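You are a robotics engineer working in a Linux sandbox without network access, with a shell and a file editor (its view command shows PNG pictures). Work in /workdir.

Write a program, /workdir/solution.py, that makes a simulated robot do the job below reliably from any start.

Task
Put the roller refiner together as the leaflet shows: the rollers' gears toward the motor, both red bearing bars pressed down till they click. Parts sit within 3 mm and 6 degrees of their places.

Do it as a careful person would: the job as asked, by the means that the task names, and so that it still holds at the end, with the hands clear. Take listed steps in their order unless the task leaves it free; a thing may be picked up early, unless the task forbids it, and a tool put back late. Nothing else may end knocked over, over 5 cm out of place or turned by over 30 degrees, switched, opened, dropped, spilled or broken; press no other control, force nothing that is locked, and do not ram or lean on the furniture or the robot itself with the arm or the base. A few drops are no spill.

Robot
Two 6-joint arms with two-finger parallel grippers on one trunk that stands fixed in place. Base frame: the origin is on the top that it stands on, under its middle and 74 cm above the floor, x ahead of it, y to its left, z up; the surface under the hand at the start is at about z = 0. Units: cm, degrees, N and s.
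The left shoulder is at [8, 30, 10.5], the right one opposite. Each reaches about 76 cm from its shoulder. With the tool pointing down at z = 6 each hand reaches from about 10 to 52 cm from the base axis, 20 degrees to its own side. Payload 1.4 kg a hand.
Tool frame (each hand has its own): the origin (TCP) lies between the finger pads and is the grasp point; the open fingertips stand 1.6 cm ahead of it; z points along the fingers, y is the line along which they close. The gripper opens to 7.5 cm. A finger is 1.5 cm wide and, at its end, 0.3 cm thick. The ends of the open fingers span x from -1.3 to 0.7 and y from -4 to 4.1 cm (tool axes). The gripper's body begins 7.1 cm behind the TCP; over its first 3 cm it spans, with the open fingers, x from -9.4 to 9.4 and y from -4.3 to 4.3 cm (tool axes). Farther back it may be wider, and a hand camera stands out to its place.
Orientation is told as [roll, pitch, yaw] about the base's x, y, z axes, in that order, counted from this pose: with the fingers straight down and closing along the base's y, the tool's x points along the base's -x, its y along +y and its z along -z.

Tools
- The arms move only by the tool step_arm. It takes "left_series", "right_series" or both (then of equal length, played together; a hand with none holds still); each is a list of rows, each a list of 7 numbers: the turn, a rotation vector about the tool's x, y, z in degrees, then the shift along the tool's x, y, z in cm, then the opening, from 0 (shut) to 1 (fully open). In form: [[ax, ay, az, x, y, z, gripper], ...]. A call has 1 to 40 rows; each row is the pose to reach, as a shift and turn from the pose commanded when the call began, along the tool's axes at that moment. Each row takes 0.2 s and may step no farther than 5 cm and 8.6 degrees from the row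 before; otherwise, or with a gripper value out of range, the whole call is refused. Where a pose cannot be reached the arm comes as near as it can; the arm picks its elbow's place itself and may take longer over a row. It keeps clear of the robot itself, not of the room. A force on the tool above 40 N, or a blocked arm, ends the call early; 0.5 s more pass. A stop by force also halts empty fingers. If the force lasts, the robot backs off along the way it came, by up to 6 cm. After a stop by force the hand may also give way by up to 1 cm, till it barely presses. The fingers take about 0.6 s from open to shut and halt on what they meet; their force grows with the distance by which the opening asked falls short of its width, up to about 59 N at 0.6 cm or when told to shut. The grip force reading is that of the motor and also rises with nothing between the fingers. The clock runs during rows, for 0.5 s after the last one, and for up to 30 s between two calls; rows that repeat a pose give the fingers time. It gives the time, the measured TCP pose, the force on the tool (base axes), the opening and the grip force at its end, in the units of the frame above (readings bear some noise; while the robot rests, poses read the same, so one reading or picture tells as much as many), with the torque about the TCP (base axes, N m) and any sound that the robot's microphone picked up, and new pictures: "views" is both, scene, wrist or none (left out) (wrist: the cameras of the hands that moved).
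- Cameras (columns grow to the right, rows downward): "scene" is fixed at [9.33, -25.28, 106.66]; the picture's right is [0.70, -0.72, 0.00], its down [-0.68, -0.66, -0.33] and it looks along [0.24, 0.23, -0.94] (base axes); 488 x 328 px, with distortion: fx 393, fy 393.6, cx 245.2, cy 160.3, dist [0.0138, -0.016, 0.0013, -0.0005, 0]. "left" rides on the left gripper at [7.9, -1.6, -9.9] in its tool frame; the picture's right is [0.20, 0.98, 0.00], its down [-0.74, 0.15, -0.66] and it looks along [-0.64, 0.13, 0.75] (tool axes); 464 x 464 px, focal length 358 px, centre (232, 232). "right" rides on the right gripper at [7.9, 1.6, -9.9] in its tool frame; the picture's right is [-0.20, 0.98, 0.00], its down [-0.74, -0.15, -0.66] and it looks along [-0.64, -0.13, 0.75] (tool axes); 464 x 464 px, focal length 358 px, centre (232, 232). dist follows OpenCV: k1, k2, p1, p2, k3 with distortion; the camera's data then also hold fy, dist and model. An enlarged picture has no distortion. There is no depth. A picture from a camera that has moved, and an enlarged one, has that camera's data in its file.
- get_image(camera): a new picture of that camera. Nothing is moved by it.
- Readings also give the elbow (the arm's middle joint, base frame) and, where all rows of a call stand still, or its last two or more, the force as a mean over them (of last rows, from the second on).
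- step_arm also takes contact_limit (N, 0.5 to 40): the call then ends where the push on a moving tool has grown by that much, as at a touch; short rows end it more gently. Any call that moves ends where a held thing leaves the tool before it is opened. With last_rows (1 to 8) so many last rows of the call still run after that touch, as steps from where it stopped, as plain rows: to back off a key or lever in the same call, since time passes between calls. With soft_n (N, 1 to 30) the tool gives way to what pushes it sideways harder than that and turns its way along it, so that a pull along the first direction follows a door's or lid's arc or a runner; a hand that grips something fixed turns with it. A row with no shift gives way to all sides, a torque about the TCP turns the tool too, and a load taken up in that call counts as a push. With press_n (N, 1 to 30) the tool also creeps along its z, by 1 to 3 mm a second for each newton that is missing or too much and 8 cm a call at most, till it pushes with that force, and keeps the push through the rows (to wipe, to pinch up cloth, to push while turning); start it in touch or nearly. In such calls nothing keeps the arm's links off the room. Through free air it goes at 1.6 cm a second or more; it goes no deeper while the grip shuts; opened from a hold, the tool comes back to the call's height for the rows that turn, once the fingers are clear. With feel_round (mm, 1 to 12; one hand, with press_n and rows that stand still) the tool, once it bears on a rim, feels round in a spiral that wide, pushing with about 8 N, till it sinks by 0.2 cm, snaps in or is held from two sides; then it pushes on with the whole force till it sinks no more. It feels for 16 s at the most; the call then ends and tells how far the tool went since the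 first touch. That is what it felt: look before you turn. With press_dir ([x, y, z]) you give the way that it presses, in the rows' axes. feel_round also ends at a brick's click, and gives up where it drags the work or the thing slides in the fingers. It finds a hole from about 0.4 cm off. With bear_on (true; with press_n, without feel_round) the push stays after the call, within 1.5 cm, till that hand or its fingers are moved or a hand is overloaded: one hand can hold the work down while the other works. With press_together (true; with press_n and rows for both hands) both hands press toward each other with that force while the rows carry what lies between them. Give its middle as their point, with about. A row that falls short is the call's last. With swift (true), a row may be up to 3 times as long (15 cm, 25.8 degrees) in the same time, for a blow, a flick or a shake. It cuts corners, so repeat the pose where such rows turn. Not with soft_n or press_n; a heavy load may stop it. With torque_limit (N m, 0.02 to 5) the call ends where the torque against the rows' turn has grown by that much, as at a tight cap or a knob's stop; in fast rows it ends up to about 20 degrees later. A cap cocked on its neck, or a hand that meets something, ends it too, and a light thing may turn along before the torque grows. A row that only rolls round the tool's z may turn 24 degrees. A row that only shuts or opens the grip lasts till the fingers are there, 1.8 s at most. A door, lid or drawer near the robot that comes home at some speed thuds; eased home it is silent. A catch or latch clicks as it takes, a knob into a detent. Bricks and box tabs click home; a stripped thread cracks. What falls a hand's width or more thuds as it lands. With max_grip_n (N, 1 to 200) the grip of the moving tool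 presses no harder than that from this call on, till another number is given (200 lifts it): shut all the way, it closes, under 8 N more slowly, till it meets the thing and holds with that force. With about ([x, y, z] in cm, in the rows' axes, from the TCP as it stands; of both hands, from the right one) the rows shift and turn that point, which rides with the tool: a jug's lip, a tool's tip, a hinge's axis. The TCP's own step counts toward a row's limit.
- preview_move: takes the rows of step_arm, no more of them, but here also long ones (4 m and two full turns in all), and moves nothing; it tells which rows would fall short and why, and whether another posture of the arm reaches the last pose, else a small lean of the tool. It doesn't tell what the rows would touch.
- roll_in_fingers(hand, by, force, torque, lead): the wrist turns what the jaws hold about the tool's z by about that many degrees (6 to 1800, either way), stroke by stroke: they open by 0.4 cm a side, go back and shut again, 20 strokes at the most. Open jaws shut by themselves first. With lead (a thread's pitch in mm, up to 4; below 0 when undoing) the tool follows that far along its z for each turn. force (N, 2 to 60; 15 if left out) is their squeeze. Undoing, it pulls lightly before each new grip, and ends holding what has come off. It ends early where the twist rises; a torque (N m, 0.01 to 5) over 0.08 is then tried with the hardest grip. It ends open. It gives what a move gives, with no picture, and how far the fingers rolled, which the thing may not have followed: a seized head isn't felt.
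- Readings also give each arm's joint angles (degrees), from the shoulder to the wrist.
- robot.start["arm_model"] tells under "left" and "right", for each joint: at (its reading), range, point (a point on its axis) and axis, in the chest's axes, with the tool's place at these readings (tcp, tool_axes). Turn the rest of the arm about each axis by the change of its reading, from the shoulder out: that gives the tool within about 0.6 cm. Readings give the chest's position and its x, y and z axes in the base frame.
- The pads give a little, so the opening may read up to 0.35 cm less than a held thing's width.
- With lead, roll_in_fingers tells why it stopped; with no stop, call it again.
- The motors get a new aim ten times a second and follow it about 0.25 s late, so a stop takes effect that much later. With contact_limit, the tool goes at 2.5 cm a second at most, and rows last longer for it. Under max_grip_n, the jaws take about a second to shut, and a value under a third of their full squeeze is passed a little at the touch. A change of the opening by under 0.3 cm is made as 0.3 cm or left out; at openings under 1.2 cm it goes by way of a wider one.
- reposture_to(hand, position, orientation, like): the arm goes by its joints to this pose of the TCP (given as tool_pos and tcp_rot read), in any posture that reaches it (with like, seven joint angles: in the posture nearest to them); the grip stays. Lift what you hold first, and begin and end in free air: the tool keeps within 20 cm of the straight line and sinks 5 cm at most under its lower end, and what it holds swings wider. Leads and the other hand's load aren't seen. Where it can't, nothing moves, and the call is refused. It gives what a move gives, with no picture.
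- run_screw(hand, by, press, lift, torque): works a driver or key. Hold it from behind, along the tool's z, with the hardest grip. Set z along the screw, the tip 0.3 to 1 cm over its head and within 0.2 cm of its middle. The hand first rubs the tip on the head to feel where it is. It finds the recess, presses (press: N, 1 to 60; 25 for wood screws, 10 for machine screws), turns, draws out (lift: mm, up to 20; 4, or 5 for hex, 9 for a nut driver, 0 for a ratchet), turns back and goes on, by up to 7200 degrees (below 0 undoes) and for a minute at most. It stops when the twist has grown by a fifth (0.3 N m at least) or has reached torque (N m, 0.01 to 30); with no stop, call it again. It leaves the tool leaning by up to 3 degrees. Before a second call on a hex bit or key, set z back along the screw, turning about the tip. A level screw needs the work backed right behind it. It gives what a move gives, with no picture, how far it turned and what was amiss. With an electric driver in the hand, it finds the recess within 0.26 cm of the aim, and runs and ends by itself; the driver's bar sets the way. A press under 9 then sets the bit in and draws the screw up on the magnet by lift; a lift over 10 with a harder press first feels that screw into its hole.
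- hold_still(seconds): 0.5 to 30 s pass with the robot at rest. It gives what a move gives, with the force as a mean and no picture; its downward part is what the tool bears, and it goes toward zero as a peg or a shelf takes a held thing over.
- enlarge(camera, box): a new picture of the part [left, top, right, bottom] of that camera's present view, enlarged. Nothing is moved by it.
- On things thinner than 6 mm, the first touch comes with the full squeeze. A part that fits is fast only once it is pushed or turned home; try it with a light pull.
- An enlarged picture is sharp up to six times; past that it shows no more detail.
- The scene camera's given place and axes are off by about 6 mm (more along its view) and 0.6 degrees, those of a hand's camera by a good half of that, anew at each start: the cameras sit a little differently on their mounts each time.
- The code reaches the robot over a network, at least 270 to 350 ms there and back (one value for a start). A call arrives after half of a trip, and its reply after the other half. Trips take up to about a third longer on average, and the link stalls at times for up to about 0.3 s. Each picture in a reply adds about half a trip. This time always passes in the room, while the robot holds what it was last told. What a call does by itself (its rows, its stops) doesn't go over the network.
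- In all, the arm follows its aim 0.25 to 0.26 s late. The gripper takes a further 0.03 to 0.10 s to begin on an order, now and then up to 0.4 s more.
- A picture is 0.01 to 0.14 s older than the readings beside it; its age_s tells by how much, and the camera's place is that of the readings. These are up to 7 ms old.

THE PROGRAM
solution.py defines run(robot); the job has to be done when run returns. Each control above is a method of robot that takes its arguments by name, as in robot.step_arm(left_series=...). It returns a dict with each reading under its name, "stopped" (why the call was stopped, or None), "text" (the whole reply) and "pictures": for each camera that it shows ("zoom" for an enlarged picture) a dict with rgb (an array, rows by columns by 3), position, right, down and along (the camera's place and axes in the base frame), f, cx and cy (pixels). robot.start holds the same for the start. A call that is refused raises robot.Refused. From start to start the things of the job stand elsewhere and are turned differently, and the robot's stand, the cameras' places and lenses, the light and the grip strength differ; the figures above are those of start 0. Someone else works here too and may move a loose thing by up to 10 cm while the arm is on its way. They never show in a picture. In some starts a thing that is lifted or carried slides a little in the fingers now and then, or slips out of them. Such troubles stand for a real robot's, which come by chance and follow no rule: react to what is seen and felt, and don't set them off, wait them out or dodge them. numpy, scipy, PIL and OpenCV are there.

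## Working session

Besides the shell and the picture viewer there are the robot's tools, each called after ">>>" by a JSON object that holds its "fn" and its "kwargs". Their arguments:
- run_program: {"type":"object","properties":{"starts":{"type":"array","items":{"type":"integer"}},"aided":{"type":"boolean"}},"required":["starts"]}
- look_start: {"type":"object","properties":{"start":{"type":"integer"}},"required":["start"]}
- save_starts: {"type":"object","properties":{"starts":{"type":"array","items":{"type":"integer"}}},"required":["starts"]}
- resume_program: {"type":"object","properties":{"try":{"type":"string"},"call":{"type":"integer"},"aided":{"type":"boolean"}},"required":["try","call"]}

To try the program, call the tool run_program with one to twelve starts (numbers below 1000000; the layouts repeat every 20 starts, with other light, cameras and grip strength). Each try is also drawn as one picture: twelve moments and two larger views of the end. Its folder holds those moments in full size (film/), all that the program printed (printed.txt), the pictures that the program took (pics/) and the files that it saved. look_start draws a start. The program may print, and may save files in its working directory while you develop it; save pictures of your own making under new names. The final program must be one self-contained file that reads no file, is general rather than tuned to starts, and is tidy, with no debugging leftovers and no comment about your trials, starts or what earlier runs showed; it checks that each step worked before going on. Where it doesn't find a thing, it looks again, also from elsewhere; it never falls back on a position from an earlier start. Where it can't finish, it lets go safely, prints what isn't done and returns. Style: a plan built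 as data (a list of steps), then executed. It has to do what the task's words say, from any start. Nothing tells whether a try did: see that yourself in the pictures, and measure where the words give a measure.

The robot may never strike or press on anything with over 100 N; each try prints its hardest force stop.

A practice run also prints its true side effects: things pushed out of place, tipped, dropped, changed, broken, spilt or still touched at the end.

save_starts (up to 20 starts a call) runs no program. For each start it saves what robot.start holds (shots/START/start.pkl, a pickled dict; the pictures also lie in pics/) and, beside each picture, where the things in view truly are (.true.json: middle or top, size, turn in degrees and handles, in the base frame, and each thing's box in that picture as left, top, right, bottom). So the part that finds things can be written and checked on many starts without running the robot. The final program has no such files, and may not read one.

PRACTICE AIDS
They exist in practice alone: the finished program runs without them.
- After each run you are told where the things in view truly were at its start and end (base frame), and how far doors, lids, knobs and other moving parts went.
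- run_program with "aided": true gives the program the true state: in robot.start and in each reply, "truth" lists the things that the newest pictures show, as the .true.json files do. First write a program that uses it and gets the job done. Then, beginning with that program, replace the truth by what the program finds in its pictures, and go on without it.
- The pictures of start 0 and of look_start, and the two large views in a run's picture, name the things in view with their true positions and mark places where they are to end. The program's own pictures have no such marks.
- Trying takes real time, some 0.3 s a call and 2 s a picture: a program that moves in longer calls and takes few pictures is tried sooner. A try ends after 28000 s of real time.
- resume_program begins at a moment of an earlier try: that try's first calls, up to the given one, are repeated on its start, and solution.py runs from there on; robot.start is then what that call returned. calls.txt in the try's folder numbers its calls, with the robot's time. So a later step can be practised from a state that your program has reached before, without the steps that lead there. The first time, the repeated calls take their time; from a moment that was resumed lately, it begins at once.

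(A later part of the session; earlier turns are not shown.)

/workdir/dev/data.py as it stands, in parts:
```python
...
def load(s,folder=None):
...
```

>>> {"fn": "run_program", "kwargs": {"starts": [120,121,124,125,128,131,132,133,134,135,137,138], "aided": true}}

```text
start 120: the program did not end by itself; ended at 189 s after 74 calls; force stops 0; side effects: none; picture: runs/022_start120/film.png
truly, at the start (base frame, cm): drip pan middle [30.3, 23.0, 1.7], turned -90.0 degrees; refiner roller middle [42.6, 16.0, 4.0], turned -90.0 degrees; refiner roller middle [42.6, 23.0, 4.0], turned -90.0 degrees; refiner roller middle [42.6, 30.0, 4.0], turned -90.0 degrees; feed hopper middle [45.2, -21.7, 3.0], turned -66.0 degrees; take-off chute middle [49.5, -39.2, 1.7], turned 82.0 degrees; bearing bar middle [36.3, -25.3, 1.5], turned -99.0 degrees; bearing bar middle [15.2, -9.2, 0.6], turned -123.0 degrees; roller refiner middle [38.1, -2.1, 6.2], turned -90.0 degrees; roller kit board middle [37.5, -2.5, 2.2], turned -90.0 degrees; refiner leaflet middle [65.5, 1.2, 13.3], turned -93.0 degrees
truly, at the end (base frame, cm): drip pan middle [30.3, 23.0, 1.7], turned -90.0 degrees; refiner roller middle [42.6, 16.0, 4.0], turned -90.0 degrees; refiner roller middle [42.6, 23.0, 4.0], turned -90.0 degrees; refiner roller middle [42.6, 30.0, 4.0], turned -90.0 degrees; feed hopper middle [45.2, -21.7, 3.0], turned -66.0 degrees; take-off chute middle [49.5, -39.2, 1.7], turned 82.0 degrees; bearing bar middle [36.3, -25.3, 1.5], turned -99.0 degrees; bearing bar middle [15.2, -9.2, 0.6], turned -123.0 degrees; roller refiner middle [38.1, -2.1, 6.2], turned -90.0 degrees; roller kit board middle [37.5, -2.5, 2.2], turned -90.0 degrees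; refiner leaflet middle [65.5, 1.2, 13.3], turned -93.0 degrees
Step: look over the table

start 121: the simulator could not run this start; take another

start 124: the program ran to its end; ended at 1713 s after 689 calls; force stops 0; side effects: none; picture: runs/022_start124/film.png
truly, at the start (base frame, cm): drip pan middle [21.5, 21.8, 1.4], turned 98.0 degrees; refiner roller middle [42.6, 16.0, 4.0], turned -90.0 degrees; refiner roller middle [42.6, 23.0, 4.0], turned -90.0 degrees; refiner roller middle [42.6, 30.0, 4.0], turned -90.0 degrees; feed hopper middle [47.0, -21.4, 3.0], turned 16.0 degrees; take-off chute middle [41.2, -36.6, 2.7], turned -56.0 degrees; bearing bar middle [32.5, -26.5, 2.4], turned -90.0 degrees; bearing bar middle [22.6, -26.0, 1.2], turned 101.0 degrees; roller refiner middle [38.1, -2.1, 6.2], turned -90.0 degrees; roller kit board middle [37.5, -2.5, 2.2], turned -90.0 degrees; refiner leaflet middle [68.0, -8.2, 13.3], turned -88.0 degrees; basket kit board middle [34.2, 21.1, -27.8], turned -90.0 degrees
truly, at the end (base frame, cm): drip pan middle [35.2, -1.4, 3.1], turned 90.0 degrees; refiner roller middle [35.1, -5.5, 6.5], turned -90.0 degrees; refiner roller middle [35.1, -1.5, 6.5], turned -90.0 degrees; refiner roller middle [35.3, 2.6, 6.5], turned -90.0 degrees; feed hopper middle [35.1, 0.6, 10.8], turned 90.0 degrees; take-off chute middle [35.0, -10.9, 6.2], turned -90.0 degrees; bearing bar middle [39.4, -1.5, 8.6], turned -90.0 degrees; bearing bar middle [30.6, -1.5, 8.6], turned 90.0 degrees
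Step: look over the table
Step: set the pan between the walls
Step: lay a roller into the slots on the chute's side
Step: lay a roller into the middle slots
Step: lay a roller into the last slots
Step: set a bar on the motor's wall
Step: press that bar till it clicks
Step: set a bar on the front wall
Step: press that bar till it clicks
Step: set the hopper on the tall pins
Step: set the chute on the low pins
  setback: the chute isn't where it was
  setback: the chute doesn't go in
Step: take the hands away
The refiner is put together.
calls 690 pics 180 real 3014 cpu 171

start 125: the simulator could not run this start; take another

start 128: the simulator could not run this start; take another

start 131: the program ran to its end; ended at 1491 s after 595 calls; force stops 0; side effects: none; picture: runs/022_start131/film.png
truly, at the start (base frame, cm): drip pan middle [19.8, 21.6, 1.4], turned 67.0 degrees; refiner roller middle [42.6, 16.0, 4.0], turned -90.0 degrees; refiner roller middle [42.6, 23.0, 4.0], turned -90.0 degrees; refiner roller middle [42.6, 30.0, 4.0], turned -90.0 degrees; feed hopper middle [40.6, -21.1, 3.0], turned 143.0 degrees; take-off chute middle [42.4, -41.6, 1.5], turned -72.0 degrees; bearing bar middle [31.9, -37.5, 1.5], turned 159.0 degrees; bearing bar middle [24.8, -24.0, 1.5], turned -95.0 degrees; roller refiner middle [38.1, -2.1, 6.2], turned -90.0 degrees; roller kit board middle [37.5, -2.5, 2.2], turned -90.0 degrees; refiner leaflet middle [65.7, -8.4, 13.3], turned -93.0 degrees
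truly, at the end (base frame, cm): refiner roller middle [35.0, -5.7, 6.5], turned -90.0 degrees; refiner roller middle [35.2, -1.5, 6.5], turned -90.0 degrees; refiner roller middle [35.2, 2.5, 6.5], turned -90.0 degrees; feed hopper middle [35.0, 0.5, 10.8], turned 90.0 degrees; take-off chute middle [35.0, -10.9, 6.2], turned -90.0 degrees; bearing bar middle [39.4, -1.5, 8.6], turned 90.0 degrees; bearing bar middle [30.6, -1.5, 8.6], turned 90.0 degrees
Step: look over the table
Step: set the pan between the walls
  setback: the pan lies a little differently
Step: lay a roller into the slots on the chute's side
Step: lay a roller into the middle slots
Step: lay a roller into the last slots
Step: set a bar on the motor's wall
Step: press that bar till it clicks
Step: set a bar on the front wall
  setback: the bar lies a little differently
Step: press that bar till it clicks
Step: set the hopper on the tall pins
  setback: the hopper isn't where it was
Step: set the chute on the low pins
Step: take the hands away
The refiner is put together.
calls 596 pics 169 real 2626 cpu 179

start 132: the simulator could not run this start; take another

start 133: the program ran to its end; ended at 1288 s after 535 calls; force stops 0; side effects: none; picture: runs/022_start133/film.png
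truly, at the start (base frame, cm): drip pan middle [22.6, 21.9, 1.6], turned 24.0 degrees; refiner roller middle [42.6, 16.0, 4.0], turned -90.0 degrees; refiner roller middle [42.6, 23.0, 4.0], turned -90.0 degrees; refiner roller middle [42.6, 30.0, 4.0], turned -90.0 degrees; feed hopper middle [45.8, -23.7, 3.0], turned 48.0 degrees; take-off chute middle [40.5, -37.9, 1.8], turned -46.0 degrees; bearing bar middle [32.5, -26.5, 2.4], turned -90.0 degrees; bearing bar middle [29.0, -34.5, 1.5], turned -10.0 degrees; roller refiner middle [38.1, -2.1, 6.2], turned -90.0 degrees; roller kit board middle [37.5, -2.5, 2.2], turned -90.0 degrees; refiner leaflet middle [67.6, 6.6, 13.3], turned -86.0 degrees
truly, at the end (base frame, cm): drip pan middle [34.9, -1.6, 3.1], turned 90.0 degrees; refiner roller middle [35.3, -1.6, 6.5], turned -90.0 degrees; refiner roller middle [35.1, -5.6, 6.5], turned -90.0 degrees; feed hopper middle [35.0, 0.6, 10.8], turned 90.0 degrees; take-off chute middle [35.0, -10.9, 6.2], turned -90.0 degrees; bearing bar middle [39.4, -1.5, 8.6], turned -90.0 degrees; bearing bar middle [30.6, -1.5, 8.6], turned 90.0 degrees
Step: look over the table
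Step: set the pan between the walls
Step: lay a roller into the slots on the chute's side
Step: lay a roller into the middle slots
Step: lay a roller into the last slots
Step: set a bar on the motor's wall
Step: press that bar till it clicks
Step: set a bar on the front wall
Step: press that bar till it clicks
Step: set the hopper on the tall pins
Step: set the chute on the low pins
Step: take the hands away
The refiner is put together.
calls 536 pics 166 real 2347 cpu 163

start 134: the program ran to its end; ended at 1479 s after 572 calls; force stops 0; side effects: none; picture: runs/022_start134/film.png
truly, at the start (base frame, cm): drip pan middle [15.2, -0.7, 0.8], turned -71.0 degrees; refiner roller middle [42.6, -4.0, 4.0], turned -90.0 degrees; refiner roller middle [42.6, 3.0, 4.0], turned -90.0 degrees; refiner roller middle [42.6, 10.0, 4.0], turned -90.0 degrees; feed hopper middle [43.0, -40.0, 3.0], turned -113.0 degrees; take-off chute middle [45.9, -61.0, 1.6], turned -33.0 degrees; bearing bar middle [32.5, -46.5, 2.4], turned -90.0 degrees; bearing bar middle [14.4, -43.9, 0.6], turned 112.0 degrees; roller kit board middle [37.5, -22.5, 2.2], turned -90.0 degrees; roller refiner middle [38.1, -22.1, 6.2], turned -90.0 degrees
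truly, at the end (base frame, cm): drip pan middle [35.1, -21.5, 3.1], turned -90.0 degrees; refiner roller middle [35.2, -17.5, 6.5], turned -90.0 degrees; refiner roller middle [35.2, -25.6, 6.5], turned -90.0 degrees; refiner roller middle [35.1, -21.5, 6.5], turned -90.0 degrees; feed hopper middle [35.0, -19.4, 10.8], turned -90.0 degrees; take-off chute middle [35.1, -30.9, 6.2], turned -90.0 degrees; bearing bar middle [39.4, -21.5, 8.6], turned 90.0 degrees; bearing bar middle [30.6, -21.5, 8.6], turned -90.0 degrees; roller refiner middle [38.1, -22.1, 6.2], turned -90.0 degrees; roller kit board middle [37.5, -22.5, 2.2], turned -90.0 degrees
Step: look over the table
Step: set the pan between the walls
Step: lay a roller into the slots on the chute's side
Step: lay a roller into the middle slots
Step: lay a roller into the last slots
Step: set a bar on the motor's wall
Step: press that bar till it clicks
Step: set a bar on the front wall
  setback: the bar needs a new grip
Step: press that bar till it clicks
Step: set the hopper on the tall pins
Step: set the chute on the low pins
Step: take the hands away
The refiner is put together.
calls 573 pics 169 real 2607 cpu 184

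start 135: the program ran to its end; ended at 1354 s after 518 calls; force stops 0; side effects: none; picture: runs/022_start135/film.png
truly, at the start (base frame, cm): drip pan middle [20.3, 23.0, 1.7], turned -90.0 degrees; refiner roller middle [32.6, 16.0, 4.0], turned -90.0 degrees; refiner roller middle [32.6, 23.0, 4.0], turned -90.0 degrees; refiner roller middle [32.6, 30.0, 4.0], turned -90.0 degrees; feed hopper middle [28.4, -19.2, 3.0], turned -104.0 degrees; take-off chute middle [33.5, -33.8, 3.6], turned -90.0 degrees; bearing bar middle [24.4, -35.7, 1.5], turned 62.0 degrees; bearing bar middle [4.4, -13.8, 0.6], turned -32.0 degrees; refiner leaflet middle [56.5, -7.3, 13.3], turned -97.0 degrees; roller refiner middle [28.1, -2.1, 6.2], turned -90.0 degrees; roller kit board middle [27.5, -2.5, 2.2], turned -90.0 degrees
truly, at the end (base frame, cm): refiner roller middle [25.3, 2.6, 6.5], turned -90.0 degrees; refiner roller middle [25.2, -5.6, 6.5], turned -90.0 degrees; refiner roller middle [25.3, -1.5, 6.5], turned -90.0 degrees; feed hopper middle [28.4, -19.2, 3.0], turned -104.0 degrees; take-off chute middle [33.5, -33.8, 3.6], turned -90.0 degrees; bearing bar middle [29.4, -1.5, 8.6], turned 90.0 degrees; bearing bar middle [4.4, -13.8, 0.6], turned -32.0 degrees
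Step: look over the table
Step: set the pan between the walls
  setback: the pan lies a little differently
  setback: the pan lies a little differently
  setback: the fingers didn't close on the pan as they should
  setback: the fingers didn't close on the pan as they should
  setback: the pan lies a little differently
Step: lay a roller into the slots on the chute's side
Step: lay a roller into the middle slots
Step: lay a roller into the last slots
Step: set a bar on the motor's wall
Step: press that bar till it clicks
Step: set a bar on the front wall
  setback: the right arm was stopped: out of reach
  setback: the right arm finds no free way
  setback: the right arm finds no free way
  setback: the right arm was stopped: out of reach
  setback: the right arm was stopped: out of reach
  setback: the right arm was stopped: out of reach
  setback: the right arm finds no free way
  setback: the right arm was stopped: out of reach
  setback: the right arm finds no free way
  setback: the right arm finds no free way
Not done: set a bar on the front wall; press that bar till it clicks; set the hopper on the tall pins; set the chute on the low pins; take the hands away
calls 519 pics 135 real 2345 cpu 256

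start 137: the program ran to its end; ended at 1469 s after 563 calls; force stops 0; side effects: none; picture: runs/022_start137/film.png
truly, at the start (base frame, cm): drip pan middle [24.9, 20.6, 1.7], turned -58.0 degrees; refiner roller middle [42.6, 16.0, 4.0], turned -90.0 degrees; refiner roller middle [42.6, 23.0, 4.0], turned -90.0 degrees; refiner roller middle [42.6, 30.0, 4.0], turned -90.0 degrees; feed hopper middle [43.4, -24.2, 3.0], turned -173.0 degrees; take-off chute middle [50.4, -40.5, 1.7], turned -43.0 degrees; bearing bar middle [35.7, -22.2, 1.5], turned -78.0 degrees; bearing bar middle [18.9, -8.7, 1.0], turned 133.0 degrees; roller refiner middle [38.1, -2.1, 6.2], turned -90.0 degrees; roller kit board middle [37.5, -2.5, 2.2], turned -90.0 degrees; refiner leaflet middle [67.1, 1.4, 13.3], turned -95.0 degrees
truly, at the end (base frame, cm): drip pan middle [35.1, -1.5, 3.1], turned -90.0 degrees; refiner roller middle [35.2, -5.6, 6.5], turned -90.0 degrees; refiner roller middle [35.3, 2.6, 6.5], turned -90.0 degrees; refiner roller middle [35.2, -1.6, 6.5], turned -90.0 degrees; feed hopper middle [35.1, 0.5, 10.8], turned -90.0 degrees; take-off chute middle [35.1, -11.0, 6.2], turned -90.0 degrees; bearing bar middle [30.6, -1.5, 8.6], turned 90.0 degrees; bearing bar middle [39.4, -1.5, 8.6], turned 90.0 degrees
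Step: look over the table
Step: set the pan between the walls
Step: lay a roller into the slots on the chute's side
Step: lay a roller into the middle slots
Step: lay a roller into the last slots
Step: set a bar on the motor's wall
Step: press that bar till it clicks
Step: set a bar on the front wall
Step: press that bar till it clicks
Step: set the hopper on the tall pins
Step: set the chute on the low pins
  setback: the chute needs a new grip
  setback: the chute isn't where it was
Step: take the hands away
The refiner is put together.
calls 564 pics 168 real 2458 cpu 175

start 138: the program ran to its end; ended at 1407 s after 471 calls; force stops 0; side effects: none; picture: runs/022_start138/film.png
truly, at the start (base frame, cm): drip pan middle [22.3, 27.7, 1.7], turned -113.0 degrees; refiner roller middle [37.6, 21.0, 4.0], turned -90.0 degrees; refiner roller middle [37.6, 28.0, 4.0], turned -90.0 degrees; refiner roller middle [37.6, 35.0, 4.0], turned -90.0 degrees; feed hopper middle [40.5, -17.4, 3.0], turned 82.0 degrees; take-off chute middle [40.6, -32.4, 1.8], turned -110.0 degrees; bearing bar middle [27.5, -21.5, 2.4], turned -90.0 degrees; bearing bar middle [7.9, -12.7, 0.6], turned 123.0 degrees; roller refiner middle [33.1, 2.9, 6.2], turned -90.0 degrees; roller kit board middle [32.5, 2.5, 2.2], turned -90.0 degrees; refiner leaflet middle [59.2, -0.5, 13.3], turned -87.0 degrees
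truly, at the end (base frame, cm): drip pan middle [30.3, 3.5, 3.1], turned -90.0 degrees; refiner roller middle [37.6, 21.0, 4.0], turned -90.0 degrees; refiner roller middle [37.6, 28.0, 4.0], turned -90.0 degrees; refiner roller middle [37.6, 35.0, 4.0], turned -90.0 degrees; feed hopper middle [40.5, -17.4, 3.0], turned 82.0 degrees; take-off chute middle [40.6, -32.4, 1.8], turned -110.0 degrees; bearing bar middle [27.5, -21.5, 2.4], turned -90.0 degrees; bearing bar middle [7.9, -12.7, 0.6], turned 123.0 degrees
Step: look over the table
Step: set the pan between the walls
  setback: the pan doesn't sit right
  setback: the pan isn't where it was
  setback: there is no way to grip the pan
  setback: there is no way to grip the pan
  setback: there is no way to grip the pan
  setback: the pan isn't to be seen
  setback: there is no way to grip the pan
  setback: there is no way to grip the pan
  setback: there is no way to grip the pan
  setback: the pan isn't where it was
Not done: set the pan between the walls; lay a roller into the slots on the chute's side; lay a roller into the middle slots; lay a roller into the last slots; set a bar on the motor's wall; press that bar till it clicks; set a bar on the front wall; press that bar till it clicks; set the hopper on the tall pins; set the chute on the low pins; take the hands away
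calls 472 pics 182 real 2131 cpu 164
```

```bash
cd /workdir; free -m; nproc; dmesg 2>/dev/null | tail -5; ls runs | grep 022; ls -la runs/022_start120; tail -5 runs/022_start120/trace.txt; cat runs/022_start120/printed.txt | tail; tail -3 runs/022_start120/calls.txt; ls -la runs/022_start121 2>/dev/null
```

```text
               total        used        free      shared  buff/cache   available
Mem:            3984         362        3396          13         454        3622
Swap:              0           0           0
2
022_start120
022_start121
022_start124
022_start125
022_start128
022_start131
022_start132
022_start133
022_start134
022_start135
022_start137
022_start138
total 1460
drwxr-xr-x  4 agent agent    4096 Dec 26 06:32 .
drwxr-xr-x 68 agent agent    4096 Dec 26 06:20 ..
-rw-r--r--  1 agent agent    1468 Jan  1  1970 calls.txt
drwxr-xr-x  2 agent agent    4096 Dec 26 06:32 film
-rw-r--r--  1 agent agent 1450158 Jan  1  1970 film.png
drwxr-xr-x  2 agent agent    4096 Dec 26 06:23 pics
-rw-r--r--  1 agent agent      26 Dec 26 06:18 printed.txt
-rw-r--r--  1 agent agent     109 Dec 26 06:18 solution.py
-rw-r--r--  1 agent agent    8426 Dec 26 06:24 trace.txt
[74]    fit#44 recognise PAN score 0.18 worth 2.1 moved [ 0.45  0.12 -0.49] [-1.   1.7 49.7]
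[74]    fit#45 recognise PAN score 0.22 worth 2.8 moved [2.95 2.93 1.46] [ 5.2  1.5 41.3]
[74]    fit#46 recognise PAN score 0.18 worth 5.7 moved [-0.05 -0.3   1.06] [2.7 9.5 2.4]
[74]    fit#47 recognise PAN score 0.17 worth 2.0 moved [-0.4  -0.12 -1.1 ] [ 1.2 15.9 -0.3]
[74]    fit#48 recognise PAN score 0.10 worth -0.2 moved [2.09 0.59 2.8 ] [ 0.  -3.7 87.3]
Step: look over the table
72 180.6 s get_image
73 188.6 s step_arm
74 188.8 s get_image
total 32
drwxr-xr-x  4 agent agent 4096 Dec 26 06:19 .
drwxr-xr-x 68 agent agent 4096 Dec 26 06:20 ..
drwxr-xr-x  2 agent agent 4096 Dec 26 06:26 .link
drwxr-xr-x  2 agent agent 4096 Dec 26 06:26 pics
-rw-r--r--  1 agent agent   26 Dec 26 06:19 printed.txt
-rw-r--r--  1 agent agent  109 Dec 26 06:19 solution.py
-rw-r--r--  1 agent agent 6400 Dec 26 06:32 trace.txt
```

```bash
cd /workdir; ./tr 022_start138 "Step: set the pan" 200 | grep -v REFINER | head -120
```

```text
[72] ## Step: set the pan between the walls
[72] plan_pick 5.8 left g1 open 2.5 part [22.28 27.89 0.91] 0.6s
[73] travel left to [23.25 36.81 10.11] qerr [0.08 -0.38 0.17 0.28 0.37 0.1] 0.0s
[74] fit#38 part PAN s 0.28 w 8.1 moved [-0.24 0.15 0.22] [1.3 -2. 0.9]
[76] l settle2 4.34 to [24.1 36.26 5.93] err [-0.03 -0.09 -0.1] 0.31deg F [1. 2. 1.] sag [0.17 -0.14 -0.11 0.04 -0.02 0.]
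[77] fit#39 part PAN s 0.24 w 9.0 moved [0.03 -0.09 -0.06] [-1.1 0. -1.]
[80] l settle3 0.24 to [24.27 36.21 5.7] err [-0.04 -0.03 0.05] 0.27deg F [1. -1. -1.] sag [-0.03 -0.05 -0.05 -0.03 0.06 0.1]
[81] l approach1 2.65 to [25.08 35.87 3.25] err [0.03 -0.07 0.01] 0.25deg F [-1. 0. 1.]
[82] set_jaws left 0.00 -> 0.24 0.0s
[83] fit#40 refit PAN s 0.26 w 6.8 moved [0.14 -0.01 -0.13] [-0.5 -0.1 -1.1]
[83] at [-8.07 24.23 0.86] yaw 65.6 up [-0.6 0.2] true [-7.7 24.2 0.8] yaw -23 tilt 0 inhand [0.11 -8.41 1.58]
[84] l approach1 6.85 to [25.07 35.81 10.08] err [-0. -0.13 -0.] 0.23deg F [-1. -0. -3.]
[85] fit#41 refit PAN s 0.39 w 12.3 moved [0.5 -0.09 -0.36] [-1.1 -1. -0.7]
[85] at [-7.58 24.04 7.32] yaw 64.8 up [-1. -1.4] true [-7.7 24.1 7.5] yaw -23 tilt 0 inhand [-0.24 -8.29 2.09]
[86] travel left to [29.12 11.88 15.36] qerr [0.04 -0.29 0.19 -0.23 0.39 0.24] 0.1s
[88] l settle2 0.09 to [29.12 11.88 15.36] err [0.14 -0.02 -0.13] 0.33deg F [1. -1. 0.] sag [-0.23 -0.05 -0.35 0.55 -0.13 -0.26]
[89] travel right to [41.12 -2.91 19.96] qerr [-0.09 -0.59 -0.39 0.57 0.67 -0.32] 0.0s
[89] watch 1 camera [10.63 -7.08 32.02] own [-11.62 5.89 21.21] 0.9s
[91] fit#44 gauge PAN s 0.18 w 4.3 moved [-0.16 -0.03 -0.07] [1.3 -1.2 1.2]
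[91] at [-0.05 -0.06 12.23] yaw 91.0 up [1.1 -1.3] true [-0.2 -0.1 12.3] yaw 2 tilt 3
[91] fit#45 gauge PAN s 0.19 w 4.8 moved [-0.03 -0. 0.02] [0.5 0.2 0.7]
[91] at [-0.08 -0.07 12.26] yaw 91.7 up [1.5 -1.1] true [-0.2 -0.1 12.3] yaw 2 tilt 3
[96] l settle5 0.39 to [29.62 11.99 15.16] err [-0.02 -0.04 -0.05] 0.22deg F [-0. 1. -2.] sag [-0.07 0.08 -0.25 0.17 -0.12 -0.01]
[97] l approach1 0.96 to [29.62 11.99 14.16] err [0. -0.07 0.23] 0.22deg F [2. -2. -0.]
[98] l approach1 1.23 to [29.62 11.99 13.16] err [0.08 -0.09 0.09] 0.34deg F [2. -1. 1.]
[99] l approach1 1.09 to [29.62 11.99 12.16] err [0. -0.06 0.18] 0.31deg F [0. -1. -0.]
[101] fit#48 gauge PAN s 0.21 w 6.1 moved [-0.13 0.02 0.1] [0.4 1.7 0.5]
[101] at [-0.09 -0.03 9.66] yaw 90.8 up [0.5 1.6] true [-0.1 0. 9.6] yaw 1 tilt 3
[107] l settle6 0.39 to [29.77 11.99 11.98] err [-0.09 0.1 0.03] 0.23deg F [0. -0. -2.] sag [-0.03 0.12 -0.21 -0.03 -0.06 0.05]
[108] l approach1 1.09 to [29.77 11.99 10.93] err [0.03 -0.05 0.] 0.23deg F [2. -1. 1.]
[109] l approach1 1.05 to [29.77 11.99 9.88] err [0.11 -0.13 0.02] 0.41deg F [0. 0. 0.]
[110] l approach1 1.09 to [29.77 11.99 8.83] err [0.11 -0.13 0.16] 0.40deg F [1. -1. 1.]
[111] l approach1 1.22 to [29.77 11.99 7.78] err [0.04 -0.14 0.01] 0.39deg F [0. -0. 0.]
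[112] l approach1 1.07 to [29.77 11.99 6.73] err [0.07 -0.06 -0.] 0.41deg F [-2. 2. -0.]
[113] l approach1 1.05 to [29.77 11.99 5.68] err [0.08 -0.09 0.05] 0.12deg F [1. -0. 1.]
[115] fit#51 gauge PAN s 0.21 w 4.7 moved [-0.1 0.06 0.03] [0.2 -0.1 -0.4]
[115] at [-0.02 -0.03 3.19] yaw 89.6 up [0.1 -0.2] true [0. 0. 3.2] yaw 0 tilt 1
[115] fit#52 gauge PAN s 0.21 w 4.9 moved [-0.01 -0. -0.] [0.1 -0.1 -0.1]
[115] at [-0.03 -0.03 3.19] yaw 89.5 up [0.1 -0.3] true [0. 0. 3.2] yaw 0 tilt 1
[117] l settle2 0.12 to [29.82 11.94 5.62] err [-0.01 0.04 0.01] 0.14deg F [-0. 0. -3.] sag [-0.05 0.28 -0.37 0.08 -0.06 -0.04]
[118] l approach1 0.66 to [29.82 11.94 4.97] err [0.09 -0.08 -0.04] 0.35deg F [-0. 2. -1.]
[119] l approach1 0.62 to [29.82 11.94 4.32] err [0.13 -0.12 0.47] 0.27deg F [-1. 1. 5.]
[121] fit#55 gauge PAN s 0.23 w 5.2 moved [0.08 0.06 0.05] [0.2 -0.3 -0.1]
[121] at [0.17 -0.05 2.31] yaw 89.7 up [0.2 -0.2] true [0.3 0. 2.3] yaw 0 tilt 1
[123] set_jaws left 2.50 -> 2.55 0.0s
[124] l approach1 7.48 to [27.56 12. 11.89] err [-0.19 -0.13 0.06] 0.47deg F [0. 1. -2.]
[126] fit#58 gauge PAN s 0.22 w 6.1 moved [0.2 -0.08 0.13] [-0.4 -0.6 -0.2]
[126] at [0.2 -0.08 2.23] yaw 89.8 up [-0.4 -0.6] true [0.3 0. 2.2] yaw 0 tilt 0
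[127] travel right to [25.7 -43.07 26.2] qerr [0.1 0.3 -0.37 0.26 -0.28 0.15] 0.0s
[128] travel left to [25.54 5.25 17.58] qerr [0.24 -0.49 0.64 -0.47 -0.1 -0.47] 0.0s
[130] travel left to [30.03 8.62 18.47] qerr [-0.21 0.5 -0.24 -0.15 -0.34 -0.61] 0.0s
[131] fit#61 gauge PAN s 0.21 w 8.4 moved [0.21 -0.06 0.13] [-0.3 -1. -0.]
[131] at [0.21 -0.06 2.23] yaw 90.0 up [-0.3 -1.] true [0.3 0. 2.2] yaw 0 tilt 0
[132] travel left to [25.47 43.83 27.27] qerr [-0.05 0.55 -0.22 0.27 0.27 0.58] 0.0s
[133] travel right to [26.72 0.36 18.17] qerr [0.29 -0.42 0.27 0.16 0.52 0.28] 0.0s
[135] travel right to [25.92 -0.22 16.8] qerr [-0.03 -0.42 -0.13 -0.1 -0.51 0.29] 0.0s
[136] fit#64 gauge PAN s 0.21 w 10.4 moved [0.22 -0.08 0.09] [-0.3 -1.4 -0.2]
[136] at [0.22 -0.08 2.19] yaw 89.8 up [-0.3 -1.4] true [0.3 0. 2.2] yaw 0 tilt 0
[136] sits pan False 2.2s
[136] ## setback: the pan doesn't sit right
[140] at [0.22 -0.08 2.19] yaw 89.8 up [-0.3 -1.4] true [0.3 0. 2.2] yaw 0 tilt 0
[141] travel right to [25.7 -43.07 26.2] qerr [0.31 0.53 -0.26 0.02 0.25 -0.3] 0.0s
[142] travel left to [32.58 8.96 16.74] qerr [-0.01 -0.41 0.45 -0.2 -0.73 0.13] 0.0s
[144] travel left to [25.99 5.01 19.07] qerr [-0.06 0.13 -0.28 0.35 0.28 -0.54] 0.0s
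[145] fit#67 gauge PAN s 0.21 w 7.0 moved [0.01 0.04 0.02] [0.1 -0.8 -0.1]
[145] at [0.23 -0.04 2.21] yaw 89.8 up [-0.2 -2.3] true [0.3 0. 2.2] yaw 0 tilt 0
[146] travel left to [25.47 43.83 27.27] qerr [-0.21 -0.01 0.44 -0.13 -0.29 0.38] 0.0s
[147] travel right to [29.28 -2.29 16.65] qerr [-0.02 -0.06 -0.02 -0.21 0.18 0.33] 0.0s
[149] travel right to [29.08 2.59 17.68] qerr [0.26 -0.27 0.16 -0.05 0.49 -0.32] 0.0s
[150] fit#70 gauge PAN s 0.23 w 11.1 moved [0.02 0.03 0.01] [-0.1 -0.8 -0.]
[150] at [0.24 -0.05 2.2] yaw 89.8 up [-0.4 -2.2] true [0.3 0. 2.2] yaw 0 tilt 0
[150] sits pan False 1.4s
[150] plan_pick 8.9 left g1 open 2.5 part [30.55 3.6 2.3] 1.1s
[151] travel right to [25.7 -43.07 26.2] qerr [0.91 -0.08 0.03 0.35 0.41 0.85] 0.0s
[152] travel left to [27.28 12.12 11.35] qerr [0.21 -0.38 -0.38 0.37 0.27 0.21] 0.0s
[153] fit#71 part PAN s 0.25 w 5.2 moved [0.02 -0.03 0.12] [0.9 1.9 0.5]
[153] ## setback: the pan isn't where it was
[155] l approach1 0.06 to [27.29 12.15 11.69] err [-0. 0.07 -0.01] 0.10deg F [0. 1. -0.]
[159] travel left to [17.46 10.57 18.68] qerr [0.65 0.67 -0.06 -0.06 0.01 0.38] 0.0s
[161] travel left to [13.64 15.34 20.07] qerr [0.51 0.32 0.42 -0.38 0.62 -0.19] 0.0s
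[163] travel left to [25.47 43.83 27.27] qerr [-0.58 -0.45 0.96 0.09 -0.53 -0.52] 0.0s
[164] travel right to [28.87 -25.23 16.4] qerr [-0.23 -0.39 -0.62 0.04 0.53 0.56] 0.0s
[165] fit#72 recognise PAN s 0.30 w 3.5 moved [-2.37 -1.18 -2.49] [-0.4 -1.3 -140.4]
[165] fit#73 recognise PAN s 0.26 w 3.9 moved [0.01 1.32 0.3] [-0.9 -0.7 13.]
[165] fit#74 recognise PAN s 0.22 w 2.8 moved [0.15 0.33 -0.09] [-5.4 -0.6 0.4]
[165] fit#75 recognise PAN s 0.50 w 6.3 moved [0.94 1.75 -1.21] [0.9 1.6 41.6]
[165] fit#76 recognise PAN s 0.35 w 3.8 moved [0.8 1.04 -0.] [-2.1 1.6 -0.2]
[165] fit#77 recognise PAN s 0.14 w 1.0 moved [-0.39 -0.42 -0.39] [6.1 -0. 13.5]
[165] fit#78 recognise PAN s 0.12 w 0.9 moved [-0.49 -2.31 -4.28] [-7.3 4.1 28.1]
[165] fit#79 recognise PAN s 0.17 w 2.1 moved [-0.38 -0.49 0.07] [-2.9 11.2 1.2]
[166] travel right to [45.71 -28.48 11.79] qerr [-0.32 -0.86 0.8 0.07 -0.31 -0.06] 0.0s
[168] travel right to [48.96 -18.14 13.03] qerr [-0.14 0.83 -0.57 0.43 -0.11 -0.33] 0.0s
[169] fit#80 recognise PAN s 0.14 w 1.9 moved [-0.22 2.8 -0.12] [4.3 4.6 2.8]
[169] spot pan False 3.9s
[170] travel right to [40.53 -39.4 29.92] qerr [0.39 0.48 0.22 -0.21 0.74 -0.17] 0.0s
[172] travel right to [27.4 -38.88 27.14] qerr [0.76 0.15 -0.31 -0.16 0.12 0.39] 0.0s
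[174] travel right to [26.75 -13.68 24.96] qerr [-0.06 -0.14 -0.59 0.42 0.53 0.52] 0.0s
[176] travel right to [39.83 -56.42 29.84] qerr [0.06 -0.93 1.08 -0.56 -0.37 -0.28] 0.0s
[178] travel right to [13.17 -7.82 24.75] qerr [-0.04 -0.27 0.03 0.15 0.26 0.48] 0.0s
[180] travel right to [24.55 -17.08 23.85] qerr [0.16 0.11 -0.01 -0.07 -0.42 -0.45] 0.0s
[182] travel right to [18.51 -49.53 25.22] qerr [0.15 0.08 -0.41 0.7 0.26 -0.29] 0.0s
[185] travel right to [41.5 -21.27 25.93] qerr [-0.25 -0.56 0.71 -0.25 -0.36 0.23] 0.0s
[187] travel right to [-0.85 -16.19 20.12] qerr [-0.41 0.6 -0.78 -0.28 0.12 -0.26] 0.0s
[189] travel right to [49.78 -32.66 26.8] qerr [0.29 0.57 -1.11 0.65 -0.09 -0.29] 0.0s
[191] travel right to [12.37 -48.48 22.7] qerr [0.48 0.19 -0.43 -0.31 0.61 0.38] 0.0s
[194] travel right to [27.44 -20.63 19.98] qerr [-0.35 -0.01 -0.15 -0.02 -0.33 0.03] 0.1s
[196] travel right to [33.59 -8.27 23.21] qerr [-0.36 -0.5 0.07 -0.19 -0.56 -0.75] 0.0s
[198] travel right to [25.7 -43.07 26.2] qerr [0.24 0.36 -0.23 0.27 0.28 -0.51] 0.0s
[199] travel left to [27.77 33.85 24.14] qerr [-0.23 -0.08 -0.33 -0.46 -0.56 0.32] 0.0s
[201] travel left to [26.54 19.78 22.61] qerr [0.41 -0.17 0.81 -0.16 0.59 0.59] 0.0s
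[203] travel left to [28.65 35.8 23.42] qerr [-0.07 0. -0.33 0.02 -0.41 0.28] 0.0s
[205] travel left to [6.22 14.53 18.33] qerr [0.42 -0.02 0.61 0.02 0.51 -0.45] 0.0s
[207] travel left to [36.83 27.19 21.05] qerr [0.1 -0.34 0.61 -0.09 0.57 0.76] 0.0s
[209] travel left to [33.9 43.17 19.16] qerr [-0.3 0.22 0.04 0.06 -0.52 -0.42] 0.0s
[211] travel left to [9.93 10.94 17.7] qerr [0.38 0.16 -0.09 -0.51 0.1 0.19] 0.0s
[213] travel left to [36.88 13.87 22.38] qerr [-0. -0.35 0.18 0.52 0.23 0.22] 0.0s
[214] fit#81 recognise PAN s 0.30 w 5.4 moved [-0.2 0.2 0.17] [-19.6 4.6 4.6]
[214] fit#82 recognise PAN s 0.42 w 9.1 moved [-0.13 -0.02 -0.48] [6.8 -7.6 -178.6]
[214] fit#83 recognise PAN s 0.22 w 5.5 moved [2.64 -0.64 -0.88] [8.2 -43.4 -170.5]
[214] fit#84 recognise PAN s 0.35 w 11.9 moved [0.07 0.03 -0.11] [3.5 1.4 -3.4]
```

```bash
cd /workdir; ./py dev/show.py 022_start138 44,55,71,84 1.3 3; python3 -c "
import json,glob
for f in glob.glob('shots/0/**/*scene*.true.json',recursive=True):
    for t in json.load(open(f)): print(t)
"
```

```text
time_s
things
```

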